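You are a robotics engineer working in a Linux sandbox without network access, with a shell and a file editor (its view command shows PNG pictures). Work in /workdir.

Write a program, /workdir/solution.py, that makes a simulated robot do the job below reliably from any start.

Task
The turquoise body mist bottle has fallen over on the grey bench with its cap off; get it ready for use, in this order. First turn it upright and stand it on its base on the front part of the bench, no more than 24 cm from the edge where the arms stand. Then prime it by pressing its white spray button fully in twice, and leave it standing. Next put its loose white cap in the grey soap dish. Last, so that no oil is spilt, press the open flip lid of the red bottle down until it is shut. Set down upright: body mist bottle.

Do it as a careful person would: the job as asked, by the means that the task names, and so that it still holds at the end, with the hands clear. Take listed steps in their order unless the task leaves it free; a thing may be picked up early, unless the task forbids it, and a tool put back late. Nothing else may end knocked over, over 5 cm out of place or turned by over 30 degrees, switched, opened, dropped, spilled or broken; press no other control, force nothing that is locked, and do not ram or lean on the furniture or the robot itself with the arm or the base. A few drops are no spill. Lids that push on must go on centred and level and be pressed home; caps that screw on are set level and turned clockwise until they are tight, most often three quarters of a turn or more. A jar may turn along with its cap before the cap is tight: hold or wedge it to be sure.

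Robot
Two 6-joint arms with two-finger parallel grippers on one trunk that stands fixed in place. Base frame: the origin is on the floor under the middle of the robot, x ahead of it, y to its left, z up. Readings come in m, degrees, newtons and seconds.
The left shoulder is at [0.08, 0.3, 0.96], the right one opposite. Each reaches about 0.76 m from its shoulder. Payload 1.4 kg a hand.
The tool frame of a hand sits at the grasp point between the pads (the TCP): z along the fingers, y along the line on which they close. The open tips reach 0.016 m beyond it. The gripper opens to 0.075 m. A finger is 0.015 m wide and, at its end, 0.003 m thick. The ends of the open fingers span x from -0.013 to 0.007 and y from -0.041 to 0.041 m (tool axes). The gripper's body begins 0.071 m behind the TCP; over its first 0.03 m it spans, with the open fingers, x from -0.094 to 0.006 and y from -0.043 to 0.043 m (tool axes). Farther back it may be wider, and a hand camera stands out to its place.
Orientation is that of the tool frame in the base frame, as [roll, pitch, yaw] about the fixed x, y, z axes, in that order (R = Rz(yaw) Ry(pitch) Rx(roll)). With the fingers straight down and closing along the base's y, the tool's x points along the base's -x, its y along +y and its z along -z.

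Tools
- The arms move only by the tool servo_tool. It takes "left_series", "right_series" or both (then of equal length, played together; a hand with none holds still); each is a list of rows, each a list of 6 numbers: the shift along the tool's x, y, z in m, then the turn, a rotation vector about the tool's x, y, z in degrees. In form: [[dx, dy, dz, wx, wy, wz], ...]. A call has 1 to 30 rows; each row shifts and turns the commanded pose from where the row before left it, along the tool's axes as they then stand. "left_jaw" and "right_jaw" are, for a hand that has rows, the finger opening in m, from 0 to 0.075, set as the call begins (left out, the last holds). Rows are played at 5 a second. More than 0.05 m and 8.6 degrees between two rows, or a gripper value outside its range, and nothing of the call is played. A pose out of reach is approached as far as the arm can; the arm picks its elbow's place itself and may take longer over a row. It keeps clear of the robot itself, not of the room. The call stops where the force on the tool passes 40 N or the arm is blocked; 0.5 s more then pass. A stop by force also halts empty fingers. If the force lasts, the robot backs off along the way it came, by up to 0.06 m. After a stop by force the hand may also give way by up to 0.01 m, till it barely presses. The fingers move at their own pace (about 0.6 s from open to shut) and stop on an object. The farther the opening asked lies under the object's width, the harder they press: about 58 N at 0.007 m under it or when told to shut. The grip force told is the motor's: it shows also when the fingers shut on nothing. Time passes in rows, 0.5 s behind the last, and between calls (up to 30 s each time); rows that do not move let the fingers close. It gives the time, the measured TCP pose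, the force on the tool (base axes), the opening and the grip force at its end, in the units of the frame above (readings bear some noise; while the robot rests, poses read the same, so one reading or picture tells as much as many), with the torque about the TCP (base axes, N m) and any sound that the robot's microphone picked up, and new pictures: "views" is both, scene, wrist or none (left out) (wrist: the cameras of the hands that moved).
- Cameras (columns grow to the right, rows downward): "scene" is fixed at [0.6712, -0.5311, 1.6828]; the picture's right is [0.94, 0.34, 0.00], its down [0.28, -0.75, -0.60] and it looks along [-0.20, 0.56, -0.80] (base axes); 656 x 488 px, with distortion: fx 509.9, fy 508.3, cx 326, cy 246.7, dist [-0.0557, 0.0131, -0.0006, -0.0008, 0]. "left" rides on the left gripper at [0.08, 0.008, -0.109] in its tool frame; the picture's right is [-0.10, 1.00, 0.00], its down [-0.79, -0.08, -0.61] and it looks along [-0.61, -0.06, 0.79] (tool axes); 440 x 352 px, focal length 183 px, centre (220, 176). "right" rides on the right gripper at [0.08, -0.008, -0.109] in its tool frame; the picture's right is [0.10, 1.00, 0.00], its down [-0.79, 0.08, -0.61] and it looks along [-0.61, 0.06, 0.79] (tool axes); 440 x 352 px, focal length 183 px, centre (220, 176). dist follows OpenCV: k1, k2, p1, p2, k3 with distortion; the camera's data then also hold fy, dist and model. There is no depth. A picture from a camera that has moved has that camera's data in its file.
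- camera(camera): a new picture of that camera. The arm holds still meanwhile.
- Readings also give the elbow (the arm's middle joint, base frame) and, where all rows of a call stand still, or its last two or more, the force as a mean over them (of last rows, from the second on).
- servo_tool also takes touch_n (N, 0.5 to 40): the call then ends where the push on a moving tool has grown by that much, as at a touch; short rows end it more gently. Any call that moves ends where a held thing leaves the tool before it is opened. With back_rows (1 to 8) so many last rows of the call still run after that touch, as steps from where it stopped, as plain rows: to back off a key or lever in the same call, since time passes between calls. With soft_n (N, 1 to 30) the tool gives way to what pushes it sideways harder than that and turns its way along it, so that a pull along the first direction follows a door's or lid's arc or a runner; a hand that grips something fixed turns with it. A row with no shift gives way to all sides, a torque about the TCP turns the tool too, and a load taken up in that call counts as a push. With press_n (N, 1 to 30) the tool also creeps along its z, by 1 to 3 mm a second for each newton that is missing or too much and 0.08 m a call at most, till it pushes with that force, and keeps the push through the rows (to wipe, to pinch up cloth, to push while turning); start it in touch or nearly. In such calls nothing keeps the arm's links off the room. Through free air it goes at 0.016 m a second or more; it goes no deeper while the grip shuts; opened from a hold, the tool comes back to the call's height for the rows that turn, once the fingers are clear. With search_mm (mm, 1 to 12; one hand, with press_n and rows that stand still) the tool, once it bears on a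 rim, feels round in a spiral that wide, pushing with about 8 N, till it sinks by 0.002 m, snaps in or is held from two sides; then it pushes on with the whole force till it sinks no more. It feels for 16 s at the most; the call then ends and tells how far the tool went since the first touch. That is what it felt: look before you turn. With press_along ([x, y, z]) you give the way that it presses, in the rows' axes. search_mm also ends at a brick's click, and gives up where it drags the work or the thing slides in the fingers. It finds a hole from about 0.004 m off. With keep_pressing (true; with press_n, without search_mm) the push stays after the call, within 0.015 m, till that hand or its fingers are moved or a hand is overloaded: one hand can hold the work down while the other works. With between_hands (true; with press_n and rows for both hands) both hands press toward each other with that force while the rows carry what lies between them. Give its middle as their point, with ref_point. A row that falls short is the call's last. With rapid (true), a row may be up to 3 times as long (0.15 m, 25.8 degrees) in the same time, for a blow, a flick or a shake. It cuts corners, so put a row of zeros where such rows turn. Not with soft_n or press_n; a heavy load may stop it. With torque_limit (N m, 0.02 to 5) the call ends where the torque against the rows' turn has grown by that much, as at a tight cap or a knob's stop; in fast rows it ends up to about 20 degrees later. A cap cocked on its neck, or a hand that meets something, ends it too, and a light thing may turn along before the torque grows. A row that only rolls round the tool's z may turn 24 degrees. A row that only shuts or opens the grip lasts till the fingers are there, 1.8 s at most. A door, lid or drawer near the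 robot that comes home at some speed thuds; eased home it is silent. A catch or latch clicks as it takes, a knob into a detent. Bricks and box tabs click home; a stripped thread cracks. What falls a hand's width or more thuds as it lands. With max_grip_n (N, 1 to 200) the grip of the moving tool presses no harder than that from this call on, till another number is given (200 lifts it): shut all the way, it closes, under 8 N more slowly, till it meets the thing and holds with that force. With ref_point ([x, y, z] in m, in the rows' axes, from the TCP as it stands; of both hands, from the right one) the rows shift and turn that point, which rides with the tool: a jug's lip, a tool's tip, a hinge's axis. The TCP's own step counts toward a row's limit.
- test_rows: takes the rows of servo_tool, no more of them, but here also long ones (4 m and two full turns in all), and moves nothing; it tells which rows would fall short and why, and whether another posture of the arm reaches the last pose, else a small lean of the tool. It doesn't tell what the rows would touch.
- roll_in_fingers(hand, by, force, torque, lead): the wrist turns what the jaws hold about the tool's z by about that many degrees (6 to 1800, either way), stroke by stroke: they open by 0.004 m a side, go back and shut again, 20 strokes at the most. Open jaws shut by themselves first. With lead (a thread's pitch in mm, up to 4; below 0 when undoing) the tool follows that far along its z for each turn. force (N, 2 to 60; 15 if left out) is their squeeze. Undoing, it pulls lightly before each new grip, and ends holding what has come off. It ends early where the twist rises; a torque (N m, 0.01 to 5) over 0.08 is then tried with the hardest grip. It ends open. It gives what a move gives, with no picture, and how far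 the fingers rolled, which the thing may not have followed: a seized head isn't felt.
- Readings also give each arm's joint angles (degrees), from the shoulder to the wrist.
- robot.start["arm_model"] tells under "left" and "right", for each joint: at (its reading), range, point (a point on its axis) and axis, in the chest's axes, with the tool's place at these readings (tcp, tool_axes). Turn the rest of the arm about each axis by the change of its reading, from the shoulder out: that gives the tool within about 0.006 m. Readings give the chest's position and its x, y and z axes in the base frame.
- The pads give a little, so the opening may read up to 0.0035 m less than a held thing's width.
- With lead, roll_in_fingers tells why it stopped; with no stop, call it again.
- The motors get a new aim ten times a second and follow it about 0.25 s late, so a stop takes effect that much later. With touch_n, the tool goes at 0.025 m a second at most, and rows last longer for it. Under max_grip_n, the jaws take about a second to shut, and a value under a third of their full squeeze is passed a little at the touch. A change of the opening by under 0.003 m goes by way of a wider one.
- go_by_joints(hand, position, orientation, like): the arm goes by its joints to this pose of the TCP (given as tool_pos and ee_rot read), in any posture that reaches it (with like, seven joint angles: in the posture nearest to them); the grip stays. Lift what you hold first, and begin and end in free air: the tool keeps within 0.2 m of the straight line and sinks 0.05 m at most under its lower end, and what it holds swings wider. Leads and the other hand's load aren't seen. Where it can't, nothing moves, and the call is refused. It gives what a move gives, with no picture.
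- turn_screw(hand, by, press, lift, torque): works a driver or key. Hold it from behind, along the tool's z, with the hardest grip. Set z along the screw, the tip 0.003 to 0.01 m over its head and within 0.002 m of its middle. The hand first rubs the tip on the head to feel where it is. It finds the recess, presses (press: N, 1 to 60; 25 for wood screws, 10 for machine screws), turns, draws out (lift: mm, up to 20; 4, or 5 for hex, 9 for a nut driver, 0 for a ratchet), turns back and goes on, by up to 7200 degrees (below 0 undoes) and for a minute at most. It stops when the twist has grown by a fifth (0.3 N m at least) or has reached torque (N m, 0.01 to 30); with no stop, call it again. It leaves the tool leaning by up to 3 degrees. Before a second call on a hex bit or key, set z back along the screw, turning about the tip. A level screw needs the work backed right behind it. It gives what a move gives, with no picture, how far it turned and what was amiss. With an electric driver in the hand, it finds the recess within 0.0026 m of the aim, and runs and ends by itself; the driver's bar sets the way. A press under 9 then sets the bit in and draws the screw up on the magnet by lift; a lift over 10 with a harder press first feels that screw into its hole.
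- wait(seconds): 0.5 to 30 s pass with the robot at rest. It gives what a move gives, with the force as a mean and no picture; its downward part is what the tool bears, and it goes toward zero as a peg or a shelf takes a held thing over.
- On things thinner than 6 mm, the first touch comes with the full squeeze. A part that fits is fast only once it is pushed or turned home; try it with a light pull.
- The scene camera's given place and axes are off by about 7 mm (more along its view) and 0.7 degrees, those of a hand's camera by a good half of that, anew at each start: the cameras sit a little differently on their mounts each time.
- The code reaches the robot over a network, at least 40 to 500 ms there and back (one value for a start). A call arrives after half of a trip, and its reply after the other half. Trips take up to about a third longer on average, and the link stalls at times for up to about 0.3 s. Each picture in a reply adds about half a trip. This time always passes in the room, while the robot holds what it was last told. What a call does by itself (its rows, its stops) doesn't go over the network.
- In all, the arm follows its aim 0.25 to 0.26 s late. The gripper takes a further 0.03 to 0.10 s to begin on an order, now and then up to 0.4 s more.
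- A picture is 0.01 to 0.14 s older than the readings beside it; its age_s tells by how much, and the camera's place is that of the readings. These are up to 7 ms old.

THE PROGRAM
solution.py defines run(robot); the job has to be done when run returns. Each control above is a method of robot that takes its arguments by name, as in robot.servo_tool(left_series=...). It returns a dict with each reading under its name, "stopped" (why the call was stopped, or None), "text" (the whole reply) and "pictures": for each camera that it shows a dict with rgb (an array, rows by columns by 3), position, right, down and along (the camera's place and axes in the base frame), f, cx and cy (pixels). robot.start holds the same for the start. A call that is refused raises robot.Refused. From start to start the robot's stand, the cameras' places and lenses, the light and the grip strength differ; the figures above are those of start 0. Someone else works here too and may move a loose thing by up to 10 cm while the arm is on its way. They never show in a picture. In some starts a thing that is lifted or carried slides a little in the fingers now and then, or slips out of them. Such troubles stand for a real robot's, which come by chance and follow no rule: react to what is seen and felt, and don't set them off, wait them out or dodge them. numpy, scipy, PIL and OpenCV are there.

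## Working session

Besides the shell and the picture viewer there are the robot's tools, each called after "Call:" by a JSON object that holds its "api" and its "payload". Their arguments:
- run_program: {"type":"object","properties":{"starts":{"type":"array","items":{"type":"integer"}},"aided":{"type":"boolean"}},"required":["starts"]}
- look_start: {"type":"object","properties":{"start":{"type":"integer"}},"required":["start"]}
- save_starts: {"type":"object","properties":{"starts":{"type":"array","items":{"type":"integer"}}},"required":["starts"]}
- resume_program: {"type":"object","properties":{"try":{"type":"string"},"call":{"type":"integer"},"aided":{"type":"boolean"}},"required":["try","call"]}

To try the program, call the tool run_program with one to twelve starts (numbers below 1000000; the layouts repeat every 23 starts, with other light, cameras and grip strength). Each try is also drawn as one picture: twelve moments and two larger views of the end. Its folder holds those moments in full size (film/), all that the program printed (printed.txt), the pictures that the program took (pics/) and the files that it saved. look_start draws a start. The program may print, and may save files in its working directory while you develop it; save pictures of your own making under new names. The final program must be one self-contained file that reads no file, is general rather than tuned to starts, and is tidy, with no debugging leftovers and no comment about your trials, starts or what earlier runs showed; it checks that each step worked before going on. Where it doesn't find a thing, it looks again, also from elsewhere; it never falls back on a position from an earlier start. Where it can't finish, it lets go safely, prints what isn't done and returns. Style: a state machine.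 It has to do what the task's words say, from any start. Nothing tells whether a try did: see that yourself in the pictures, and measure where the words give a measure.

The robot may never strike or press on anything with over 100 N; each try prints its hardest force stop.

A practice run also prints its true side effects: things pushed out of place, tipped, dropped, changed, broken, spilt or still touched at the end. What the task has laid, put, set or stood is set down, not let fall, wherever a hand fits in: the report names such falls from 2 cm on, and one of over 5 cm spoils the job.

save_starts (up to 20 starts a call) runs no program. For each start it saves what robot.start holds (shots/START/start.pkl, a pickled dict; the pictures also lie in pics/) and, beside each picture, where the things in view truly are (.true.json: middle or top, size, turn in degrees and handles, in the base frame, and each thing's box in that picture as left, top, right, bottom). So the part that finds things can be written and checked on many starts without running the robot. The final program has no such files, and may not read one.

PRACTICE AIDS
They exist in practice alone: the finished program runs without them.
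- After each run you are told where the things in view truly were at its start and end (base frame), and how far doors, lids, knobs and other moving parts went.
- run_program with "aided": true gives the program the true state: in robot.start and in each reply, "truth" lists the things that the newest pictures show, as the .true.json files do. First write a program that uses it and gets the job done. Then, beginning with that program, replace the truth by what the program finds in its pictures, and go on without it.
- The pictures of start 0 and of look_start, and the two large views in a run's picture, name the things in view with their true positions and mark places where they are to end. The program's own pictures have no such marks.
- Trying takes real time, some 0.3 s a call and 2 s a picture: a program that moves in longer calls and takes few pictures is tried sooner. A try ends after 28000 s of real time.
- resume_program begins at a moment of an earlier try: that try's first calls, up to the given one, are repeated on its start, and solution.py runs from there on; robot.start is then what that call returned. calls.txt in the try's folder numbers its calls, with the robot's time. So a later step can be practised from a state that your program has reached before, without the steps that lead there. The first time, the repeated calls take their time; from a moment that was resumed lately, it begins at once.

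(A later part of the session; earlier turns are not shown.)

```bash
cd /workdir/dev; cat p4_arm.py p5_plan.py
```

```text
# ---------------------------------------------------------------- the arms

JOINTS = [0, 1, 3, 4, 5, 6]
STIFFNESS = np.array([80.0, 80.0, 80.0, 10.0, 10.0, 10.0])     # N m per radian
FRICTION = np.radians([0.18, 0.56, 0.34, 0.35, 0.38, 0.32])     # lead that keeps a joint going
RUN_UP = np.radians([0.35, 0.45, 0.55, 0.7, 0.7, 0.7])          # least turn that a joint makes truly
WIDE_OPEN = 0.075
FINGERTIP = np.array([0.0065, 0.0, 0.016])                      # the shut tips' lower corner
UNDERSIDE = np.array([0.008, 0.0, 0.001])                       # where they are laid on a lid

# Balls that fill a hand, as x, y, z and radius in its tool frame; a finger's y starts at its pad.
FINGER_BALLS = np.array([
    (0.004, 0.002, 0.013, 0.003), (-0.005, 0.002, 0.012, 0.003), (0.003, 0.003, 0.002, 0.004),
    (-0.011, 0.003, 0.003, 0.004), (0.002, 0.004, -0.012, 0.005), (-0.02, 0.004, -0.012, 0.005),
    (-0.002, 0.008, -0.03, 0.009), (-0.027, 0.008, -0.03, 0.009), (-0.009, 0.014, -0.052, 0.016),
    (-0.038, 0.014, -0.052, 0.016)])
PALM_BALLS = np.array([(x, y, -0.095, 0.03) for x in (-0.02, -0.068) for y in (-0.025, 0.025)]
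                      + [(-0.044, 0, -0.14, 0.045), (0.04, 0, -0.125, 0.015),
                         (0.08, 0, -0.118, 0.018)])


class Setback(Exception):
    """A step has not gone as planned."""


class Fingers:
    """The outline of the open fingers, as their own camera sees it."""

    INNER = [(0.0041, 0.0136), (-0.0036, 0.014), (-0.0101, 0.008), (-0.0236, -0.0095),
             (-0.034, -0.0275)]
    OUTER = [(0.0004, 0.0149), (0.0027, 0.0138), (0.0074, -0.0122), (0.0148, -0.0296),
             (0.0199, -0.042)]

    def __init__(self, gap):
        self.groups = []
        shares = np.linspace(0.1, 0.9, 5)[:, None]
        for side in (-1, 1):
            inner = np.array([(x, side * gap / 2, z) for x, z in self.INNER])
            outer = np.array([(0.006, side * (gap / 2 + y), z) for y, z in self.OUTER])
            for corners, outward in ((inner, (-1.0, 0.0, 1.0)), (outer, (0.0, side, 0.6))):
                self.groups += [(a + shares * (b - a), np.tile(b - a, (5, 1)),
                                 np.tile(outward, (5, 1)), "dark")
                                for a, b in zip(corners, corners[1:])]

    def edges(self, _eye):
        return self.groups


def finger_balls(gap):
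    one = FINGER_BALLS + [0, gap / 2, 0, 0]
    return np.r_[one, one * [1, -1, 1, 1]]


def turn_about(axis, a, b):
    """The angle about an axis that takes a to b, in radians."""
    return np.arctan2(axis @ np.cross(a, b), a @ b - (a @ axis) * (b @ axis))


class Chain:
    """The kinematics of one arm: a swing, three pitch joints, a yaw and a roll."""

    def __init__(self, start, side):
        model = start["arm_model"][side]
        chest = Pose(np.array(start["chest position"], float), np.array(start["chest axes"], float).T)
        tool = Rotation.from_matrix(np.transpose(model["tool_axes"])).as_matrix()
        self.zero = np.radians(model["at"])[JOINTS]
        self.low, self.high = np.radians(model["range"])[JOINTS].T
        self.axis = unit(np.array(model["axis"])[JOINTS] @ chest.R.T)
        self.point = chest.at(np.array(model["point"])[JOINTS])
        self.tool = chest @ Pose(np.array(model["tcp"], float), tool)
        self.wrist = self.point[5] + self.axis[5] * (self.axis[5] @ (self.point[4] - self.point[5]))

    def frames(self, q):
        """The tool's pose, and each joint's axis and a point on it."""
        motion, joint_axes, points = ORIGIN, [], []
        for axis, point, turn in zip(self.axis, self.point, rot(self.axis * (q - self.zero)[:, None])):
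            joint_axes.append(motion.R @ axis)
            points.append(motion.at(point))
            motion = motion @ Pose(point - turn @ point, turn)
        return motion @ self.tool, np.array(joint_axes), np.array(points)

    def pose(self, q):
        return self.frames(q)[0]

    def angles(self, pose):
        """The joint angles for a tool pose; the arm is stretched where that is out of reach."""
        axis, point, normal = self.axis, self.point, self.axis[1]
        motion = pose @ self.tool.inverse()
        wrist = motion.at(self.wrist) - point[0]
        swing = turn_about(axis[0], self.wrist - point[0], wrist)
        back = rot(-swing * axis[0])
        R, wrist = back @ motion.R, point[0] + back @ wrist
        pointing = R @ axis[5]
        ahead, across = unit(axis[5] - normal * (normal @ axis[5])), np.clip(pointing @ normal, -1, 1)
        yaw = turn_about(axis[4], axis[5], across * normal + np.sqrt(1 - across ** 2) * ahead)
        pitch = turn_about(normal, ahead, pointing)
        pitched = rot(pitch * normal)
        roll = turn_about(axis[5], axis[4], (pitched @ rot(yaw * axis[4])).T @ R @ axis[4])
        upper, fore = point[2] - point[1], point[3] - point[2]
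        reach = wrist - pitched @ (self.wrist - point[3]) - point[1]
        cosine = (reach @ reach - upper @ upper - fore @ fore) / (2 * norm(upper) * norm(fore))
        elbow = np.arccos(np.clip(cosine, -1, 1)) - turn_about(normal, upper, fore)
        shoulder = turn_about(normal, upper + rot(elbow * normal) @ fore, reach)
        q = self.zero + [swing, shoulder, elbow, pitch - shoulder - elbow, yaw, roll]
        return (q + np.pi) % (2 * np.pi) - np.pi

    def margin(self, q):
        """How many degrees a posture keeps from the joints' limits and from a stretched elbow."""
        upper, fore = np.diff(self.point[1:4], axis=0)
        bend = turn_about(self.axis[1], upper, fore) + q[2] - self.zero[2]
        return float(np.degrees(min(np.min(q - self.low), np.min(self.high - q), bend - 0.2)))

    def lead(self, q, force):
        """By how much the joints must be led to push down with a force at the fingertips."""
        tool, joint_axes, points = self.frames(q)
        return np.cross(joint_axes, tool.at(FINGERTIP) - points) @ (-force * UP) / STIFFNESS

    def balls(self, q, gap):
        """Balls that fill the hand and the arm, as rows of x, y, z and radius."""
        tool, _, points = self.frames(q)
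        links = np.r_[np.linspace(points[1], points[2], 5), np.linspace(points[2], points[3], 5)[1:],
                      points[4:]]
        return np.r_[placed(np.r_[finger_balls(gap), PALM_BALLS], tool),
                     np.c_[links, np.full(len(links), 0.042)]]

    def bend(self, start, end):
        """Postures on the straight way between two, in joint space."""
        move = self.pose(start).inverse() @ self.pose(end)
        count = max(np.degrees(np.abs(end - start)).max() / 4.5, norm(move.p) / 0.025,
                    np.degrees(norm(rotvec(move.R))) / 6.0, 1.0)
        return list(np.linspace(start, end, int(np.ceil(count)) + 1)[1:])

    def line(self, start, end, step=0.012):
        """Postures that take the tool straight from one pose to another."""
        turn = rotvec(end.R @ start.R.T)
        count = int(np.ceil(max(norm(end.p - start.p) / step, np.degrees(norm(turn)) / 3.0, 1.0)))
        return [self.angles(start.toward(end, share)) for share in np.arange(1, count + 1) / count]


class Arm:
    """One arm: its readings, its commanded posture and its camera."""

    def __init__(self, robot, side):
        self.robot, self.side = robot, side
        self.chain = Chain(robot.start, side)
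        self.read(robot.start)
        self.goal = self.aim = self.q
        self.bias = np.zeros(6)
        self.clicks = 0
        self.mount = self.find_mount(robot.start["pictures"][side])

    def read(self, reply):
        turn = Rotation.from_euler("xyz", reply[self.side + "_ee_rot"], degrees=True)
        self.pose = Pose(np.array(reply[self.side + "_tool_pos"], float), turn.as_matrix())
        self.q = self.chain.angles(self.pose)
        self.posture = [float(angle) for angle in reply[self.side + "_joint angles"]]
        self.gap = reply[self.side + "_finger_gap"]

    def find_mount(self, picture):
        """The camera's pose in the tool frame, set right by where it sees the fingers."""
        given = self.pose.inverse() @ camera_frame(picture)
        view, fingers = View(picture, given), [Fingers(self.gap)]
        shifts = grid(span(0.012, 0.0015), span(0.012, 0.0015), span(0.015, 0.003)) @ given.R.T
        _, rough = best_shifts(view, fingers, ORIGIN, shifts)[0]
        found = fit(view, fingers, rough, (0.004,) * 3 + (0.01, 0.01, 0.3), frame=given.R)
        return found.pose.inverse() @ given if found.support > 0.5 else given

    def view(self):
        """A new picture from the hand's camera, with the gripper masked."""
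        picture = self.robot.camera(camera=self.side)["pictures"][self.side]
        finger = np.array([(0.007, 0, 0.018), (-0.013, 0, 0.018), (0.007, 0.004, 0.018),
                           (0.007, 0.03, -0.06), (0.007, 0, -0.07), (-0.06, 0, -0.07),
                           (-0.06, 0.03, -0.07)]) + [0, self.gap / 2, 0]
        palm = grid((0.008, -0.09), (-0.06, 0.06), (-0.058, -0.14))
        hidden = [self.pose.at(corners) for corners in (finger, finger * [1, -1, 1], palm)]
        return View(picture, self.pose @ self.mount, hidden)

    def azimuth_to(self, point):
        return azimuth_of(point - self.chain.point[0])

    def play(self, aims, jaw=None, **options):
        """Command these joint angles, about one a row, and wait for the arm to come to rest."""
        if jaw is not None:
            options[self.side + "_jaw"] = jaw
        aims = np.clip(aims, self.chain.low + 0.02, self.chain.high - 0.02)
        aims = [q for a, b in zip([self.aim, *aims], aims) for q in self.chain.bend(a, b)]
        for first in range(0, len(aims), 30):
            batch = aims[first:first + 30]
            poses = [self.chain.pose(q) for q in [self.aim] + batch]
            rows = [np.r_[a.local(b.p), np.degrees(rotvec(a.R.T @ b.R))].tolist()
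                    for a, b in zip(poses, poses[1:])]
            reply = self.robot.servo_tool(**{self.side + "_series": rows}, **options)
            self.read(reply)
            self.clicks += "click" in str(reply.get("heard"))
            self.aim = batch[-1]
            if reply["stopped"] or "out of reach" in reply["text"]:
                self.anchor()
                raise Setback(f"the {self.side} arm was stopped: {reply['stopped'] or 'out of reach'}")

    def anchor(self):
        """Command the pose that the arm has, so that later rows start from a known one."""
        self.goal = self.aim = self.q
        turn = Rotation.from_matrix(self.pose.R).as_euler("xyz", degrees=True)
        self.read(self.robot.go_by_joints(hand=self.side, position=self.pose.p.tolist(),
                                          orientation=turn.tolist(), like=self.posture))

    def follow(self, path, free=True, **options):
        """Go through these postures, each joint led by its friction and its standing error.

        The way ends gently. In free air the standing error is learnt from where it ends.
        """
        path = [self.goal, *path]
        path[-1:] = [path[-1] + share * (path[-2] - path[-1]) for share in (0.5, 0.25, 0.1, 0.0)]
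        drag = np.clip(self.aim - self.q - self.bias, -FRICTION, FRICTION)
        one_way, aims = np.zeros(6), []
        for q, step in zip(path[1:], np.diff(path, axis=0)):
            drag = np.clip(drag + 8 * step, -FRICTION, FRICTION)
            one_way = np.where(step * one_way < 0, step, one_way + step)
            aims.append(q + self.bias + drag)
        self.goal = path[-1]
        self.play(aims + aims[-1:], **options)
        if free:
            miss, lead = norm(self.pose.p - self.chain.pose(self.goal).p), self.aim - self.q
            if miss > 0.035:
                self.follow([self.q], free=False)
                raise Setback(f"the {self.side} arm was held back")
            learnt = np.where(np.abs(one_way) > 0.7 * RUN_UP, lead - drag,
                              np.clip(self.bias, lead - FRICTION, lead + FRICTION))
            self.bias = self.bias + (learnt - self.bias) * (0.55 if miss < 0.006 else 0.9)

    def settle(self, pose, onward, within=0.0015):
        """Come to a pose again from a little behind it, while it is missed by too much."""
        q = self.chain.angles(pose)
        way = q - self.chain.angles(pose.shifted(-0.005 * onward))
        way = np.where(way < 0, -1, 1) * np.maximum(np.abs(way), RUN_UP)
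        for attempt in range(3):
            if norm(self.pose.p - pose.p) < within * (1 + attempt / 4):
                break
            self.follow([q - share * way for share in (1.0, 1.0, 1.0, 0.85, 0.7, 0.55, 0.4, 0.0)])

    def glide(self, pose, step=0.012, **options):
        """Go straight to a pose."""
        path = self.chain.line(self.chain.pose(self.goal), pose, step)
        if min(map(self.chain.margin, path)) < min(-3.0, self.chain.margin(self.q)):
            raise Setback(f"the {self.side} arm cannot reach that far")
        self.follow(path, **options)

    def trace(self, poses):
        """Go through these poses, in touch with something."""
        self.follow([self.chain.angles(pose) for pose in poses], free=False)

    def draw_back(self, shift):
        """Shift the hand by as much of this as is within reach."""
        least = min(1.0, self.chain.margin(self.q))
        path = list(takewhile(lambda q: self.chain.margin(q) >= least,
                              self.chain.line(self.pose, self.pose.shifted(shift), 0.008)))
        if path:
            self.follow(path)

    def grip(self, jaw, force=200):
        """Set the fingers while the arm holds still."""
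        self.play([self.aim] * 6, jaw, max_grip_n=force)

    def lower(self, most, step):
        """Go down in short steps until the hand stays behind; tell whether it did."""
        start = self.pose
        for depth in np.arange(step, most, step):
            self.glide(start.shifted(-depth * UP), free=False)
            if self.pose.p[2] - (start.p[2] - depth) > 1.6 * step:
                return True
        return False

    def push(self, rest, forces):
        """Lead the joints beyond the aim at rest to push with these forces; return the tips' height."""
        self.play([rest + self.chain.lead(rest, force) for force in [*forces, forces[-1]]])
        return self.pose.at(FINGERTIP)[2]


# ---------------------------------------------------------------- planning

STANDOFF = 0.09         # from where a hand first looks at what it is to take
HOVER = 0.035           # the height of a carried thing over the place where it is to go
PRESS_STANDOFF = 0.06   # from where it first looks at what it is to press
PRESS_WAIT = 0.016      # how high the fingers wait over it
LID_JAW = 0.005         # an opening that makes the fingers' underside wider
PRESS_FORCE = 17.5      # N on the spray button
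LID_FORCE = 6.0         # N on the lid, at the most


# How a hand is to meet a thing: its tool's poses in the thing's frame, at first and at last, its
# opening, and for a thing that it takes, the state that brings that thing to its place.
< truncated lines 294-315 >
...      self.clutter = np.zeros((0, 4))

    def note_clutter(self, view):
        points = grid(np.arange(self.edge + 0.03, 1.0, 0.025), span(0.6, 0.025), [BENCH_Z + 0.03])
        pixels = view.project(points)
        found = points[is_clutter(view.colours(pixels)) & view.sees(pixels)]
        self.clutter = np.c_[found - 0.01 * UP, np.full(len(found), 0.03)]

    def shift(self, by):
        """Move all that is known toward where a hand finds it, as far as the cameras may differ."""
        by = np.clip(self.offset + by, -0.03, 0.03) - self.offset
        self.edge, self.level, self.offset = self.edge + by[0], self.level + by[2], self.offset + by
        self.clutter = self.clutter + [*by, 0]
        self.things = {name: seen._replace(pose=seen.pose.shifted(by))
                       for name, seen in self.things.items()}

    def obstacles(self, *but):
        left_out = [thing.name for thing in but]
        return np.concatenate([self.clutter] + [placed(seen.thing.balls, seen.pose)
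                              for name, seen in self.things.items() if name not in left_out])

    def over_bench(self, balls):
        before, above = self.edge - balls[:, 0], balls[:, 2] - self.level
        apart = np.where(before < 0, above, np.hypot(before, np.maximum(above, 0)))
        return float(min(np.min(apart - balls[:, 3]), np.min(0.66 - np.abs(balls[:, 1]) - balls[:, 3])))


def gap_between(balls, others):
    if not len(others):
        return 1.0
    apart = np.linalg.norm(balls[:, None, :3] - others[None, :, :3], axis=-1)
    return float(np.min(apart - balls[:, 3:] - others[:, 3]))


def cost_of(option):
    return option[0]


def backed(pose, by):
    return pose.shifted(-by * pose.R[:, 2])


def route(arm, goal, room, obstacles, gap):
    """A way for an empty hand to a posture: the first that keeps clear, else the clearest."""
    chain = arm.chain

    def clearance(q):
        balls = chain.balls(q, gap)
        return min(room.over_bench(balls), gap_between(balls, obstacles))

    def detours(q):
        pose = chain.pose(q)
        inward = -heading(arm.azimuth_to(pose.p))
        shifts = [0.05 * UP, 0.12 * UP, 0.08 * inward + 0.04 * UP, 0.15 * inward + 0.04 * UP,
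                  0.12 * inward + 0.15 * UP, 0.25 * inward + 0.15 * UP]
        near = [chain.angles(pose.shifted(shift)) for shift in shifts]
        return [[]] + [[q] for q in near if chain.margin(q) > 3]

    enough = min(0.04, clearance(arm.q) - 0.002, clearance(goal) - 0.002)
    best, most = None, -1.0
    options = sorted(product(enumerate(detours(arm.q)), enumerate(detours(goal))),
                     key=lambda pair: pair[0][0] + pair[1][0])
    for (_, out), (_, back) in options:
        stops = [arm.q] + out + back + [goal]
        path = [q for a, b in zip(stops, stops[1:]) for q in chain.bend(a, b)]
        least = min(map(clearance, path))
        if least > most:
            best, most = path, least
        if least >= enough:
            break
    if most < min(0.005, enough):
        raise Setback(f"the {arm.side} arm finds no clear way")
    return best


def strain(chain, postures, gap, room, obstacles):
    """How near these postures come to the joints' limits and to other things; None if too near."""
    margin = min(map(chain.margin, postures))
    if margin < 5:
        return None
    balls = np.concatenate([chain.balls(q, gap) for q in postures])
    clear = gap_between(balls, obstacles)
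    if room.over_bench(balls) < 0.0 or clear < 0.004:
        return None
    return max(0.0, 20 - margin) / 10 + max(0.0, 0.035 - clear) / 0.008


def unrest(arm, q):
    """The cost of changing the arm's posture for this one."""
    return 0.5 * norm(q - arm.q)


def jaw_for(thing):
    return min(WIDE_OPEN, 2 * thing.radius + 0.032)


def squeezed(pose, tool):
    """The pose in the tool frame that a thing on the bench takes when the pads close on it."""
    axis, across = pose.R[:, 2], tool.R[:, 1]
    square = unit(np.cross(UP, across) if abs(axis[2]) < 0.5 else axis - across * (across @ axis))
    turn = turn_between(axis, square * np.sign(square @ axis))
    hold = tool.inverse() @ Pose(tool.p + turn @ (pose.p - tool.p), turn @ pose.R)
    return hold.shifted([0, -hold.p[1], 0])


def ways_to_take(arm, sighting, awkward):
    """Groups of tool poses, with their costs, that leave a thing alike in the hand.

    An awkward way leans over a lying thing's side or closes askew, and so reaches farther.
    """
    thing, pose = sighting.thing, sighting.pose
    if is_upright(sighting):
        point, radial = pose.at([0, 0, 0.075 if thing is MIST else 0.033]), arm.azimuth_to(pose.p)
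        for tilt, roll in product(range(20, 81, 10), (0, 180)):
            yield [(abs(tilt - 50) / 20 + abs(swing) / 30 + roll / 120,
                    Pose(point, tool_axes(radial + swing, tilt, roll))) for swing in span(75, 15)]
        return
    heights = (0.075, 0.095, 0.11, 0.045) if thing is MIST else (0.025,)
    slants = grid(span(30, 10), span(24, 12)) if awkward else [(0, 0)]
    for (rank, height), lean, roll in product(enumerate(heights), span(50, 5 + 5 * awkward), (0, 180)):
        group = []
        for twist, skew in slants:
            over = rot(np.radians(twist) * pose.R[:, 2])
            R = axes(skew) @ over @ tool_axes(azimuth_of(-pose.R[:, 2]), lean, roll)
            rise = 0.001 + 0.0002 * abs(twist) + (0.002 if thing is CAP else 0.0)
            group.append((rank + abs(lean - 35) / 15 + abs(twist) / 10 + abs(skew) / 10,
                          Pose(pose.at([0, 0, height]) + rise * over @ UP, R)))
        yield group


def opening_for(sighting, tool):
    """The opening with which the fingers pass both the thing and the bench, if there is one."""
    thing, pose = sighting.thing, sighting.pose
    floor = pose.p[2] - sighting.stance.lift
    for jaw in np.arange(jaw_for(thing), 2 * thing.radius + 0.01, -0.004):
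        balls = placed(finger_balls(jaw), tool)
        if np.min(balls[:, 2] - balls[:, 3]) > floor + 0.002:
            beside = np.linalg.norm(pose.local(balls[:, :3])[:, :2], axis=1) - balls[:, 3]
            return jaw if beside.min() > thing.radius + 0.004 else None
    return None


def grips(arm, sighting, room, awkward):
    """The ways in which this arm can take a thing: their costs, tool poses and openings."""
    chain, obstacles = arm.chain, room.obstacles(sighting.thing)
    own = placed(sighting.thing.balls, sighting.pose)
    for group in ways_to_take(arm, sighting, awkward):
        options = []
        for cost, tool in group:
            jaw = chain.margin(chain.angles(tool)) > 5 and opening_for(sighting, tool)
            if jaw and gap_between(placed(PALM_BALLS, tool), own) > 0.008:
                postures = [chain.angles(pose) for pose in (tool, backed(tool, 0.04),
                            backed(tool, STANDOFF), tool.shifted(HOVER * UP))]
                effort = strain(chain, postures, jaw, room, obstacles)
                if effort is not None:
                    reach = norm((tool.p - chain.point[0])[:2])
                    options.append((cost + effort + 5 * reach + unrest(arm, postures[2]), tool, jaw))
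        if options:
            yield min(options, key=cost_of)


def carry_path(arm, start, goal, thing, hold, room):
    """A way for a held thing between two postures, as low over the bench as keeps it clear."""
    chain, obstacles = arm.chain, room.obstacles(thing)

    def balls(q):
        load = placed(thing.balls, chain.pose(q) @ hold)
        return np.r_[chain.balls(q, 2 * thing.radius), load]

    enough = min([0.02] + [gap_between(balls(q), obstacles) - 0.002 for q in (start, goal)])
    for height in (HOVER, 0.05, 0.08, 0.14, 0.24):
        stops = [start]
        for q in [start] + chain.bend(start, goal):
            rise = height - np.min(balls(q) @ [0, 0, 1, -1] - room.level)
            stops.append(chain.angles(chain.pose(q).shifted(rise * UP)))
        stops.append(goal)
        path = [q for a, b in zip(stops, stops[1:]) for q in chain.bend(a, b)]
        if all(chain.margin(q) > 3 and gap_between(balls(q), obstacles) >= enough for q in path):
            return path
    return None


def withdrawn(tool):
    """Where a hand goes after it has let a thing go."""
    return backed(tool, 0.06).shifted(0.01 * UP)


def release_jaw(thing, pose):
    return jaw_for(thing) if pose.R[2, 2] > 0.7 else 2 * thing.radius + 0.012


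def delivery(arm, start, thing, hold, goals, room):
    """The easiest of the goals (cost, the thing's pose) for a held thing, with the way there."""
    chain, options = arm.chain, []
    obstacles = room.obstacles(thing, DISH) if thing is CAP else room.obstacles(thing)
    for cost, goal in sorted(goals, key=cost_of):
        tool = goal @ hold.inverse()
        if tool.R[2, 2] > 0.6 or len(options) >= 60:
            continue
        down = chain.angles(tool)
        if chain.margin(down) > 5:
            postures = [chain.angles(tool.shifted(HOVER * UP)), down, chain.angles(withdrawn(tool))]
            effort = strain(chain, postures, release_jaw(thing, goal), room, obstacles)
            if effort is not None:
                options.append((cost + effort + 0.3 * norm(down - start), postures[0], goal))
    for _, over, goal in sorted(options, key=cost_of)[:6]:
        path = carry_path(arm, start, over, thing, hold, room)
        if path:
            return goal, path
    return None


def free_spots(arm, room, depths, step, clear):
    """Bare places on the bench before this arm, these far from the edge, with their cost."""
    obstacles, base = room.obstacles(MIST), arm.chain.point[0]
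    for depth, aside in product(depths, span(0.15, step)):
        spot = np.array([room.edge + depth, base[1] + aside, room.level])
        if gap_between(np.array([[*spot, 0.0]]), obstacles) > clear:
            yield 20 * norm((spot - base)[:2]), spot


def standing_goals(arm, room):
    return [(cost, Pose(spot, axes(spin)))
            for cost, spot in free_spots(arm, room, (0.08, 0.10, 0.13), 0.03, 0.09)
            for spin in range(0, 360, 10)]


def lying_goals(arm, room):
    """Places to lay the bottle that are nearer, or turn its button more toward the arm."""
    def hardness(pose):
        toward = (arm.chain.point[0] - pose.at([0, 0, 0.08])) * [1, 1, 0]
        return 20 * norm(toward) + angle_between(pose.R[:, 2], toward) / 30

    now, goals = hardness(room.things[MIST.name].pose), []
    for (_, spot), azimuth in product(free_spots(arm, room, (0.08, 0.11), 0.075, 0.12), span(170, 17)):
        start = spot + MIST_RADIUS * UP - 0.08 * heading(180 + azimuth)
        cost = hardness(Pose(start, axes(180 + azimuth, 90)))
        if cost < now - 0.7:
            goals += [(cost, Pose(start, axes(180 + azimuth, 90, roll))) for roll in range(0, 360, 10)]
    return goals


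def dish_goals(_arm, room):
    """Poses of the cap on the soap, standing or lying as it was found."""
    cap, dish = room.things[CAP.name], room.things[DISH.name]
    rest = dish.pose.at([0, 0, SOAP_TOP])
    turns = [axes(spin) @ cap.pose.R for spin in range(0, 360, 10)]
    if is_upright(cap):
        return [(0.0, Pose(rest, R)) for R in turns]
    return [(2 * abs(R[:, 2] @ dish.pose.R[:, 0]),
             Pose(rest + CAP_RADIUS * UP - R[:, 2] * CAP_HEIGHT / 2, R)) for R in turns]


def plan_pick(arms, sighting, deliveries, room):
    """The best way to take a thing for the first of the deliveries (goals, state) that can be made."""
    thing, pose = sighting.thing, sighting.pose
    for (goals_for, state), awkward in product(deliveries, (False, True)):
        options = [(*grip, arm) for arm in arms for grip in grips(arm, sighting, room, awkward)]
        goals = {arm: goals_for(arm, room) for arm in arms}
        for _, tool, jaw, arm in sorted(options, key=cost_of)[:30]:
            lifted = arm.chain.angles(tool.shifted(HOVER * UP))
            if delivery(arm, lifted, thing, squeezed(pose, tool), goals[arm], room):
                return plan_of(arm, pose, backed(tool, STANDOFF), tool, jaw, state)
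    raise Setback(f"no hand can take the {thing.name} to its place")


def plan_press(arms, bottle, room):
    """The way to have the fingertips just over the spray button that presses most stiffly."""
    button, obstacles, options = bottle.pose.at([0, 0, MIST_HEIGHT]), room.obstacles(MIST), []
    for arm, tilt in product(arms, range(28, 66)):
        chain, azimuth = arm.chain, arm.azimuth_to(button)
        R = tool_axes(azimuth, tilt)
        tool = Pose(button - R @ FINGERTIP, R)
        q, over = chain.angles(tool), tool.shifted(PRESS_WAIT * UP)
        standoff = backed(Pose(over.p, tool_axes(azimuth, tilt + 9)), PRESS_STANDOFF)
        led = q + chain.lead(q, PRESS_FORCE)
        postures = [q, chain.angles(over), chain.angles(standoff)]
        effort = strain(chain, postures, 0.0, room, obstacles)
        if effort is not None and min(map(chain.margin, postures + [led])) > 10:
            softness = norm(chain.pose(led).p - tool.p) / 0.01
            options.append((softness + 0.3 * effort, arm, standoff, over))
    if not options:
        raise Setback("no hand can reach the spray button")
    _, arm, standoff, over = min(options, key=cost_of)
    return plan_of(arm, bottle.pose, standoff, over, 0.0)


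def lid_corner(opening):
    """The lid's outer front corner, in the red bottle's frame."""
    return HINGE + rot([-np.radians(opening), 0, 0]) @ [0.0, -0.0295, LID_THICKNESS]


def lid_path(opening):
    """The way of the fingers on the lid. Nearly shut, its hinge is not seen: its middle is pressed."""
    if opening > 10:
        return [lid_corner(angle) for angle in np.linspace(opening, 0, 13)]
    return np.linspace([0, 0, lid_corner(opening)[2]], [0, 0, lid_corner(0)[2]], 13)


def plan_lid(arms, bottle, room):
    """The best way to hold nearly level fingers over the lid, if it can be from its hinge's side."""
    pose, options = bottle.pose, []
    obstacles, own = room.obstacles(OIL), placed(OIL.balls, pose)
    for arm, tilt, swing in product(arms, range(60, 87, 5), span(30, 10)):
        R = tool_axes(arm.azimuth_to(pose.p) + swing, tilt)
        over, shut = (Pose(pose.at(point) - R @ UNDERSIDE, R)
                      for point in (lid_corner(60) + PRESS_WAIT * UP, lid_corner(0)))
        postures = [arm.chain.angles(tool) for tool in (over, shut, backed(over, PRESS_STANDOFF))]
        effort = strain(arm.chain, postures, LID_JAW, room, obstacles)
        if effort is not None and gap_between(placed(PALM_BALLS, shut), own) > 0.01:
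            crossing = R[:, 2] @ pose.R[:, 1]
            cost = abs(tilt - 80) / 8 + abs(swing) / 30 + 3 * min(abs(crossing + 0.7), 1.0)
            options.append((cost + effort, arm, over))
    if not options:
        raise Setback("no hand can reach the lid")
    _, arm, over = min(options, key=cost_of)
    return plan_of(arm, pose, backed(over, PRESS_STANDOFF), over, LID_JAW)
```

```bash
cd /workdir/dev; cat p6_job.py
```

```text
# ---------------------------------------------------------------- the job

PARK = (0.34, 0.33, 0.93, 0, 5)         # x, y, z, azimuth and tilt of the left hand
LOOKOUTS = [PARK, (0.40, 0.14, 1.08, -25, 30), (0.40, 0.42, 1.08, -5, 30)]
FRONT_DEPTH = 0.24
MOST_TRIES = 7
MOST_SETBACKS = 14

# A thing in a hand: how it was seen before, its pose in the tool frame, and the state that
# brings it where it is to go.
Load = namedtuple("Load", "arm sighting hold state")


class Job:
    """The state machine. Each state is a method that returns the next state."""

    def __init__(self, robot):
        self.robot = robot
        self.arms = [Arm(robot, side) for side in ("left", "right")]
        self.room = Room()
        self.fresh = set()
        self.busy = set()
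        self.load = None
        self.tries = Counter()
        self.setbacks = 0
        self.standing = False
        self.presses = 0
        self.cap_released = False
        self.cap_in_dish = False
        self.lid_shut = False

    # ------------------------------------------------------------ looking

    def scene_view(self):
        """A new picture from the scene camera, shifted like all else that is known."""
        picture = self.robot.camera(camera="scene")["pictures"]["scene"]
        return View(picture, camera_frame(picture).shifted(self.room.offset * [1, 1, 0]))

    def find(self, view, thing, loose):
        """Search a picture for a thing and note it if it is found."""
        if thing is CAP:
            white = [arm.chain.balls(arm.q, arm.gap)[-11:] for arm in self.arms]
            white += [placed(seen.thing.balls, seen.pose) + [0, 0, 0, 0.005 * (seen.thing is MIST)]
                      for seen in self.room.things.values() if seen.thing is MIST or seen.thing is OIL]
            view = view.without(np.concatenate(white))
        for sighting in search(view, thing, loose):
            if merit(sighting) >= thing.sure and middle_of(sighting)[0] > self.room.edge - 0.015:
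                self.room.things[thing.name] = sighting
                self.fresh.add(thing.name)
                return sighting
        return None

    def find_all(self, view, things, loose):
        return all([self.find(view, thing, loose) for thing in things])

    def survey(self):
        """Note all that the scene camera sees."""
        if self.room.edge is not None:
            self.room.shift(-self.room.offset)
        view = self.scene_view()
        self.fresh.clear()
        self.room.edge = self.room.edge or find_edge(view)
        for arm in self.arms:
            self.room.edge = self.room.edge or find_edge(arm.view())
        if self.room.edge is None:
            raise Setback("the bench's edge is not seen")
        self.room.note_clutter(view)
        self.find_all(view, (MIST, OIL, DISH, CAP), False)

    def look_round(self, *things):
        """Look from other places until one picture shows these things; tell whether one did."""
        for station, arm in product(LOOKOUTS, self.arms):
            self.travel(arm, self.station(arm, station))
            found = self.find_all(arm.view(), things, True)
            found = found or self.find_all(self.scene_view(), things, False)
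            self.park(arm)
            if found:
                return True
        return False

    def need(self, thing):
        """A fresh sighting of a thing, from other places if the survey had none."""
        if thing.name not in self.fresh and not self.look_round(thing):
            raise Setback(f"the {thing.name} is not seen")
        return self.room.things[thing.name]

    def look_closely(self, view, thing, reach, anywhere=False):
        """Place a thing against the fingers of the hand whose picture this is."""
        before = self.room.things[thing.name]
        sighting = track(view, before, reach)
        if merit(sighting) < thing.sure + 0.05:
            sighting = max([sighting] + search(view, thing, True)[:1], key=merit)
        shift = middle_of(sighting) - middle_of(before)
        expected = not anywhere and norm(shift) < 0.007
        if merit(sighting) < thing.sure - (0.18 if expected else 0.08):
            self.find(self.scene_view(), thing, False)
            raise Setback(f"the {thing.name} is not where it was seen")
        turned = angle_between(sighting.pose.R[:, 2], before.pose.R[:, 2])
        moved = norm(shift) > reach + 0.01 or turned > 12
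        self.room.shift(shift * [0, 0, sighting.stance.tilt == before.stance.tilt] if moved else shift)
        self.room.things[thing.name] = sighting
        if moved and not anywhere:
            raise Setback(f"the {thing.name} has been moved")
        return sighting

    # ------------------------------------------------------------ moving

    @staticmethod
    def station(arm, place):
        x, y, z, azimuth, tilt = place
        side = 1 if arm.side == "left" else -1
        return Pose(np.array([x, side * y, z]), tool_axes(side * azimuth, tilt))

    def travel(self, arm, pose, jaw=None):
        """Take an empty hand to a pose by a clear way."""
        self.busy.add(arm)
        others = [other.chain.balls(other.q, other.gap) for other in self.arms if other is not arm]
        obstacles = np.concatenate([self.room.obstacles()] + others)
        path = route(arm, arm.chain.angles(pose), self.room, obstacles, max(arm.gap, jaw or 0.0))
        arm.follow(path, jaw=jaw, max_grip_n=200)

    def park(self, arm):
        self.travel(arm, self.station(arm, PARK))
        self.busy.remove(arm)

    def approach(self, thing, planner):
        """Bring a hand before a thing, planning anew from what that hand sees; return the plan."""
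        sighting, looker = self.need(thing), None
        for _ in range(4):
            plan = planner(sighting._replace(pose=levelled(sighting)))
            arm, standoff = plan.arm, aimed(plan, sighting, 0.0)
            miss = arm.pose.inverse() @ standoff
            if arm is looker and norm(miss.p) < 0.05 and np.degrees(norm(rotvec(miss.R))) < 16:
                return plan
            for other in self.busy - {arm}:
                self.park(other)
            self.travel(arm, standoff, plan.jaw)
            sighting, looker = self.look_closely(arm.view(), thing, 0.04, anywhere=True), arm
        raise Setback(f"no hand comes to rest before the {thing.name}")

    def close_in(self, plan, thing):
        """Go from the standoff to the planned pose, with a look on the way; return the sighting."""
        arm, sighting = plan.arm, self.room.things[thing.name]
        for start, end in ((0.1, 0.55), (0.55, 1.0)):
            if end == 1.0:
                sighting = self.look_closely(arm.view(), thing, 0.015)
            if norm(aimed(plan, sighting, start).p - arm.pose.p) > 0.012 * (1.1 - start):
                arm.glide(aimed(plan, sighting, start), jaw=plan.jaw)
            arm.glide(aimed(plan, sighting, end), 0.008, jaw=plan.jaw)
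        return sighting

    def take(self, thing, deliveries):
        """Grip and lift a thing, and return the state that brings it to its place."""
        plan = self.approach(thing, lambda seen: plan_pick(self.arms, seen, deliveries, self.room))
        arm, sighting = plan.arm, self.close_in(plan, thing)
        arm.settle(aimed(plan, sighting, 1.0), arm.pose.R[:, 2], 0.003)
        self.load = Load(arm, sighting, squeezed(sighting.pose, arm.pose), plan.state)
        arm.grip(0.0, 200 if thing is MIST else 15)
        self.check_grip()
        lifted = arm.pose.shifted(0.025 * UP)
        arm.glide(lifted, 0.008)
        arm.settle(lifted, UP, 0.012)
        self.check_grip()
        return plan.state

    def holds(self):
        return self.load and abs(self.load.arm.gap + 0.001 - 2 * self.load.sighting.thing.radius) < 0.005

    def check_grip(self):
        if not self.holds():
            raise Setback(f"the {self.load.sighting.thing.name} is not between the fingers")

    def check_hold(self, view):
        """See how the load now sits in the fingers."""
        arm, sighting, hold, _ = self.load
        seen = track_held(view, sighting._replace(pose=arm.pose @ hold), arm.pose)
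        if seen.support > 0.42 and seen.seen > 0.25:
            self.load = self.load._replace(hold=arm.pose.inverse() @ seen.pose)

    def carry(self, goals):
        """Bring the load over the easiest of its goals, and return that goal."""
        arm, sighting, hold, _ = self.load
        plan = delivery(arm, arm.q, sighting.thing, hold, goals, self.room)
        if plan is None:
            raise Setback(f"there is no way to set the {sighting.thing.name} down as it is held")
        arm.follow(plan[1])
        self.check_grip()
        return plan[0]

    def lower_onto(self, goal, start, step):
        """Lower the load from this height over its goal until it bears on something."""
        arm, sighting, hold, _ = self.load
        over = (goal @ hold.inverse()).shifted(start * UP)
        arm.glide(over, 0.006)
        arm.settle(over, -UP, step / 2)
        if not arm.lower(start + 0.04, step):
            raise Setback(f"the {sighting.thing.name} finds nothing to rest on")
        self.check_grip()

    def let_go(self):
        arm, sighting, hold, _ = self.load
        thing, pose = sighting.thing, arm.pose @ hold
        stance = thing.stances[0 if pose.R[2, 2] > 0.7 else 1]
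        self.room.things[thing.name] = sighting._replace(pose=pose, stance=stance)
        arm.grip(max(release_jaw(thing, pose), min(WIDE_OPEN, arm.gap + 0.012)))
        self.load = None
        arm.draw_back(withdrawn(arm.pose).p - arm.pose.p)

    def set_mist_down(self, goals):
        """Set the bottle on one of the goals; it is let go only if it rests there truly."""
        arm = self.load.arm
        goal = self.carry(goals)
        self.check_hold(arm.view())
        self.lower_onto(goal, 0.022, 0.005)
        self.check_hold(arm.view())
        if angle_between((arm.pose @ self.load.hold).R[:, 2], goal.R[:, 2]) > 8:
            raise Setback("the body mist bottle has swung in the fingers")
        self.let_go()
        return self.review

    # ------------------------------------------------------------ states

    def begin(self):
        """Draw both hands back from the bench, out of the scene camera's way."""
        for arm in self.arms:
            arm.anchor()
            arm.glide(self.station(arm, PARK), 0.02)
        return self.review

    def review(self):
        """Look over the bench and choose the first step that is not done."""
        for arm in list(self.busy):
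            self.park(arm)
        if self.setbacks > MOST_SETBACKS:
            return None
        self.survey()
        bottle = self.need(MIST)
        depth = bottle.pose.p[0] - self.room.edge
        self.standing = is_upright(bottle) and depth < FRONT_DEPTH - 2 * MIST_RADIUS
        if self.cap_released:
            seen = CAP.name in self.fresh or self.look_round(DISH, CAP)
            self.cap_in_dish = not seen or is_in_dish(self.room.things[CAP.name], self.room.things[DISH.name])
        steps = [step for step, done, _ in self.steps() if not done]
        if not steps:
            return None
        self.tries[steps[0].__name__] += 1
        return steps[0] if self.tries[steps[0].__name__] <= MOST_TRIES else None

    def pick_mist(self):
        return self.take(MIST, [(standing_goals, self.stand_mist), (lying_goals, self.turn_mist)])

    def turn_mist(self):
        return self.set_mist_down(lying_goals(self.load.arm, self.room))

    def stand_mist(self):
        return self.set_mist_down(standing_goals(self.load.arm, self.room))

    def prime(self):
        plan = self.approach(MIST, lambda bottle: plan_press(self.arms, bottle, self.room))
        self.close_in(plan, MIST)
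        arm = plan.arm
        while self.presses < 2:
            bottle = self.look_closely(arm.view(), MIST, 0.012)
            R = arm.chain.pose(arm.goal).R
            touch = Pose(bottle.pose.at([0, 0, MIST_HEIGHT]) - R @ FINGERTIP, R)
            arm.glide(touch.shifted(0.007 * UP), 0.003)
            arm.settle(touch.shifted(0.007 * UP), -UP)
            arm.glide(touch, 0.002, free=False)
            self.press_button(arm)
            self.presses += 1
            arm.draw_back(PRESS_WAIT * UP)
        return self.review

    @staticmethod
    def press_button(arm):
        """Press the button under the fingertips until it clicks, then on to the end of its travel.

        The full force rises and falls within one call, since held on it counts as a blocked arm.
        """
        rest, clicks, start = arm.aim, arm.clicks, arm.pose.at(FINGERTIP)[2]
        try:
            for before, force in ((0.0, 6.0), (6.0, 11.0), (11.0, 13.5)):
                if arm.push(rest, np.linspace(before, force, 4)[1:]) < start - 0.018:
                    raise Setback("the fingers missed the spray button")
                if arm.clicks > clicks:
                    break
            else:
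                raise Setback("the spray button did not click")
            deepest = arm.push(rest, PRESS_FORCE * np.array([0.7, 0.8, 0.9, 1.0, 1.0, 1.0, 0.88, 0.76]))
            if not 0.005 < start - deepest < 0.02:
                raise Setback("the spray button did not go fully in")
        finally:
            arm.play([rest])

    def pick_cap(self):
        self.need(DISH)
        return self.take(CAP, [(dish_goals, self.place_cap)])

    def place_cap(self):
        arm = self.load.arm
        goal = self.carry(dish_goals(arm, self.room))
        expected = self.room.things[DISH.name].pose.at([0, 0, SOAP_TOP])
        view = arm.view()
        goal = goal.shifted(soap_top(view, self.look_closely(view, DISH, 0.035)) - expected)
        self.check_hold(view)
        held = arm.pose @ self.load.hold
        if angle_between(held.R[:, 2], UP) < 8:
            # The cap stands as it stood on the bench: its seen lean is the error of the hand's readings.
            goal = held.shifted(turn_between(held.R[:, 2], UP) @ (goal.p - held.p))
        self.lower_onto(goal, 0.01, 0.0035)
        self.cap_released = True
        self.let_go()
        return self.review

    def shut_lid(self):
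        """Lay the fingers on the lid's top corner and follow its arc.

        A push from the side would tip the light bottle sooner than it folds the lid.
        """
        plan = self.approach(OIL, lambda bottle: plan_lid(self.arms, bottle, self.room))
        self.close_in(plan, OIL)
        arm, view = plan.arm, plan.arm.view()
        opening, bottle = lid_opening(view, self.look_closely(view, OIL, 0.012).pose)
        if opening > 70:
            raise Setback("the lid is open too far to be pressed down")
        hinge, R, clicks = hinge_seen(view, bottle), arm.chain.pose(arm.goal).R, arm.clicks
        arc = [Pose(bottle.at(point) - R @ UNDERSIDE - 0.002 * UP, R) for point in lid_path(opening)]
        arm.glide(arc[0].shifted(0.011 * UP), 0.003)
        arm.settle(arc[0].shifted(0.011 * UP), -UP)
        arm.glide(arc[0], 0.002, free=False)
        arm.trace(arc[1:6])
        if norm(hinge_seen(arm.view(), bottle) - hinge) > 0.01:
            arm.trace(arc[4::-1] + [arc[0].shifted(PRESS_WAIT * UP)])
            raise Setback("the red bottle leans instead of its lid")
        arm.trace(arc[6:])
        home = self.press_lid(arm, clicks, arc[-1].p[2])
        arm.draw_back(0.025 * UP)
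        arm.draw_back(-0.04 * R[:, 2])
        self.lid_shut = home and lid_opening(arm.view(), bottle)[0] <= 10
        return self.review

    @staticmethod
    def press_lid(arm, clicks, height):
        """Press on the lid until it has clicked or bears the whole force; tell whether it did."""
        rest, force, home = arm.aim, 0.0, False
        while not home and arm.pose.p[2] > height - 0.008:
            arm.push(rest, force + np.array([0.25, 0.5, 0.75]))
            force += 0.75
            home = arm.clicks > clicks or force >= LID_FORCE
        arm.push(rest, np.linspace(force, 0.0, 5)[1:])
        return home

    def recover(self):
        """Try again with a load that is still held, or put it back; else draw the hands back."""
        if self.load:
            self.load.arm.play([self.load.arm.aim] * 5)
        if self.load and self.load.arm.gap > 0.005:
            self.tries["delivery"] += 1
            if not self.holds() or self.tries["delivery"] % 3 == 0 or self.setbacks > MOST_SETBACKS:
                return self.put_back
            self.load.arm.draw_back(0.02 * UP)
            return self.load.state
        self.load = None
        for arm in self.busy:
            arm.draw_back(0.025 * UP - 0.04 * arm.pose.R[:, 2])
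        return self.review

    def put_back(self):
        """Set the load down where it was taken, or else where it is."""
        arm, sighting, hold, _ = self.load
        plan = delivery(arm, arm.q, sighting.thing, hold, [(0.0, sighting.pose)], self.room)
        if plan and self.holds():
            arm.follow(plan[1])
        arm.lower(0.3, 0.005)
        self.let_go()
        return self.review

    def after_setback(self):
        self.setbacks += 1
        return self.recover if self.setbacks <= MOST_SETBACKS + 4 else None

    def steps(self):
        """The job's steps in their order: the state that begins each, whether it is done, its name."""
        return [(self.pick_mist, self.standing, "standing the body mist bottle at the front"),
                (self.prime, self.presses >= 2, "priming it"),
                (self.pick_cap, self.cap_in_dish, "putting its cap in the soap dish"),
                (self.shut_lid, self.lid_shut, "shutting the red bottle's lid")]


def run(robot):
    job = Job(robot)
    state = job.begin
    while state:
        try:
            state = state()
        except (Setback, robot.Refused) as trouble:
            print(f"{state.__name__}: {trouble}")
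            state = job.after_setback()
    undone = [name for _, done, name in job.steps() if not done]
    print("Not done: " + "; ".join(undone) + "." if undone else "The job is done.")
```

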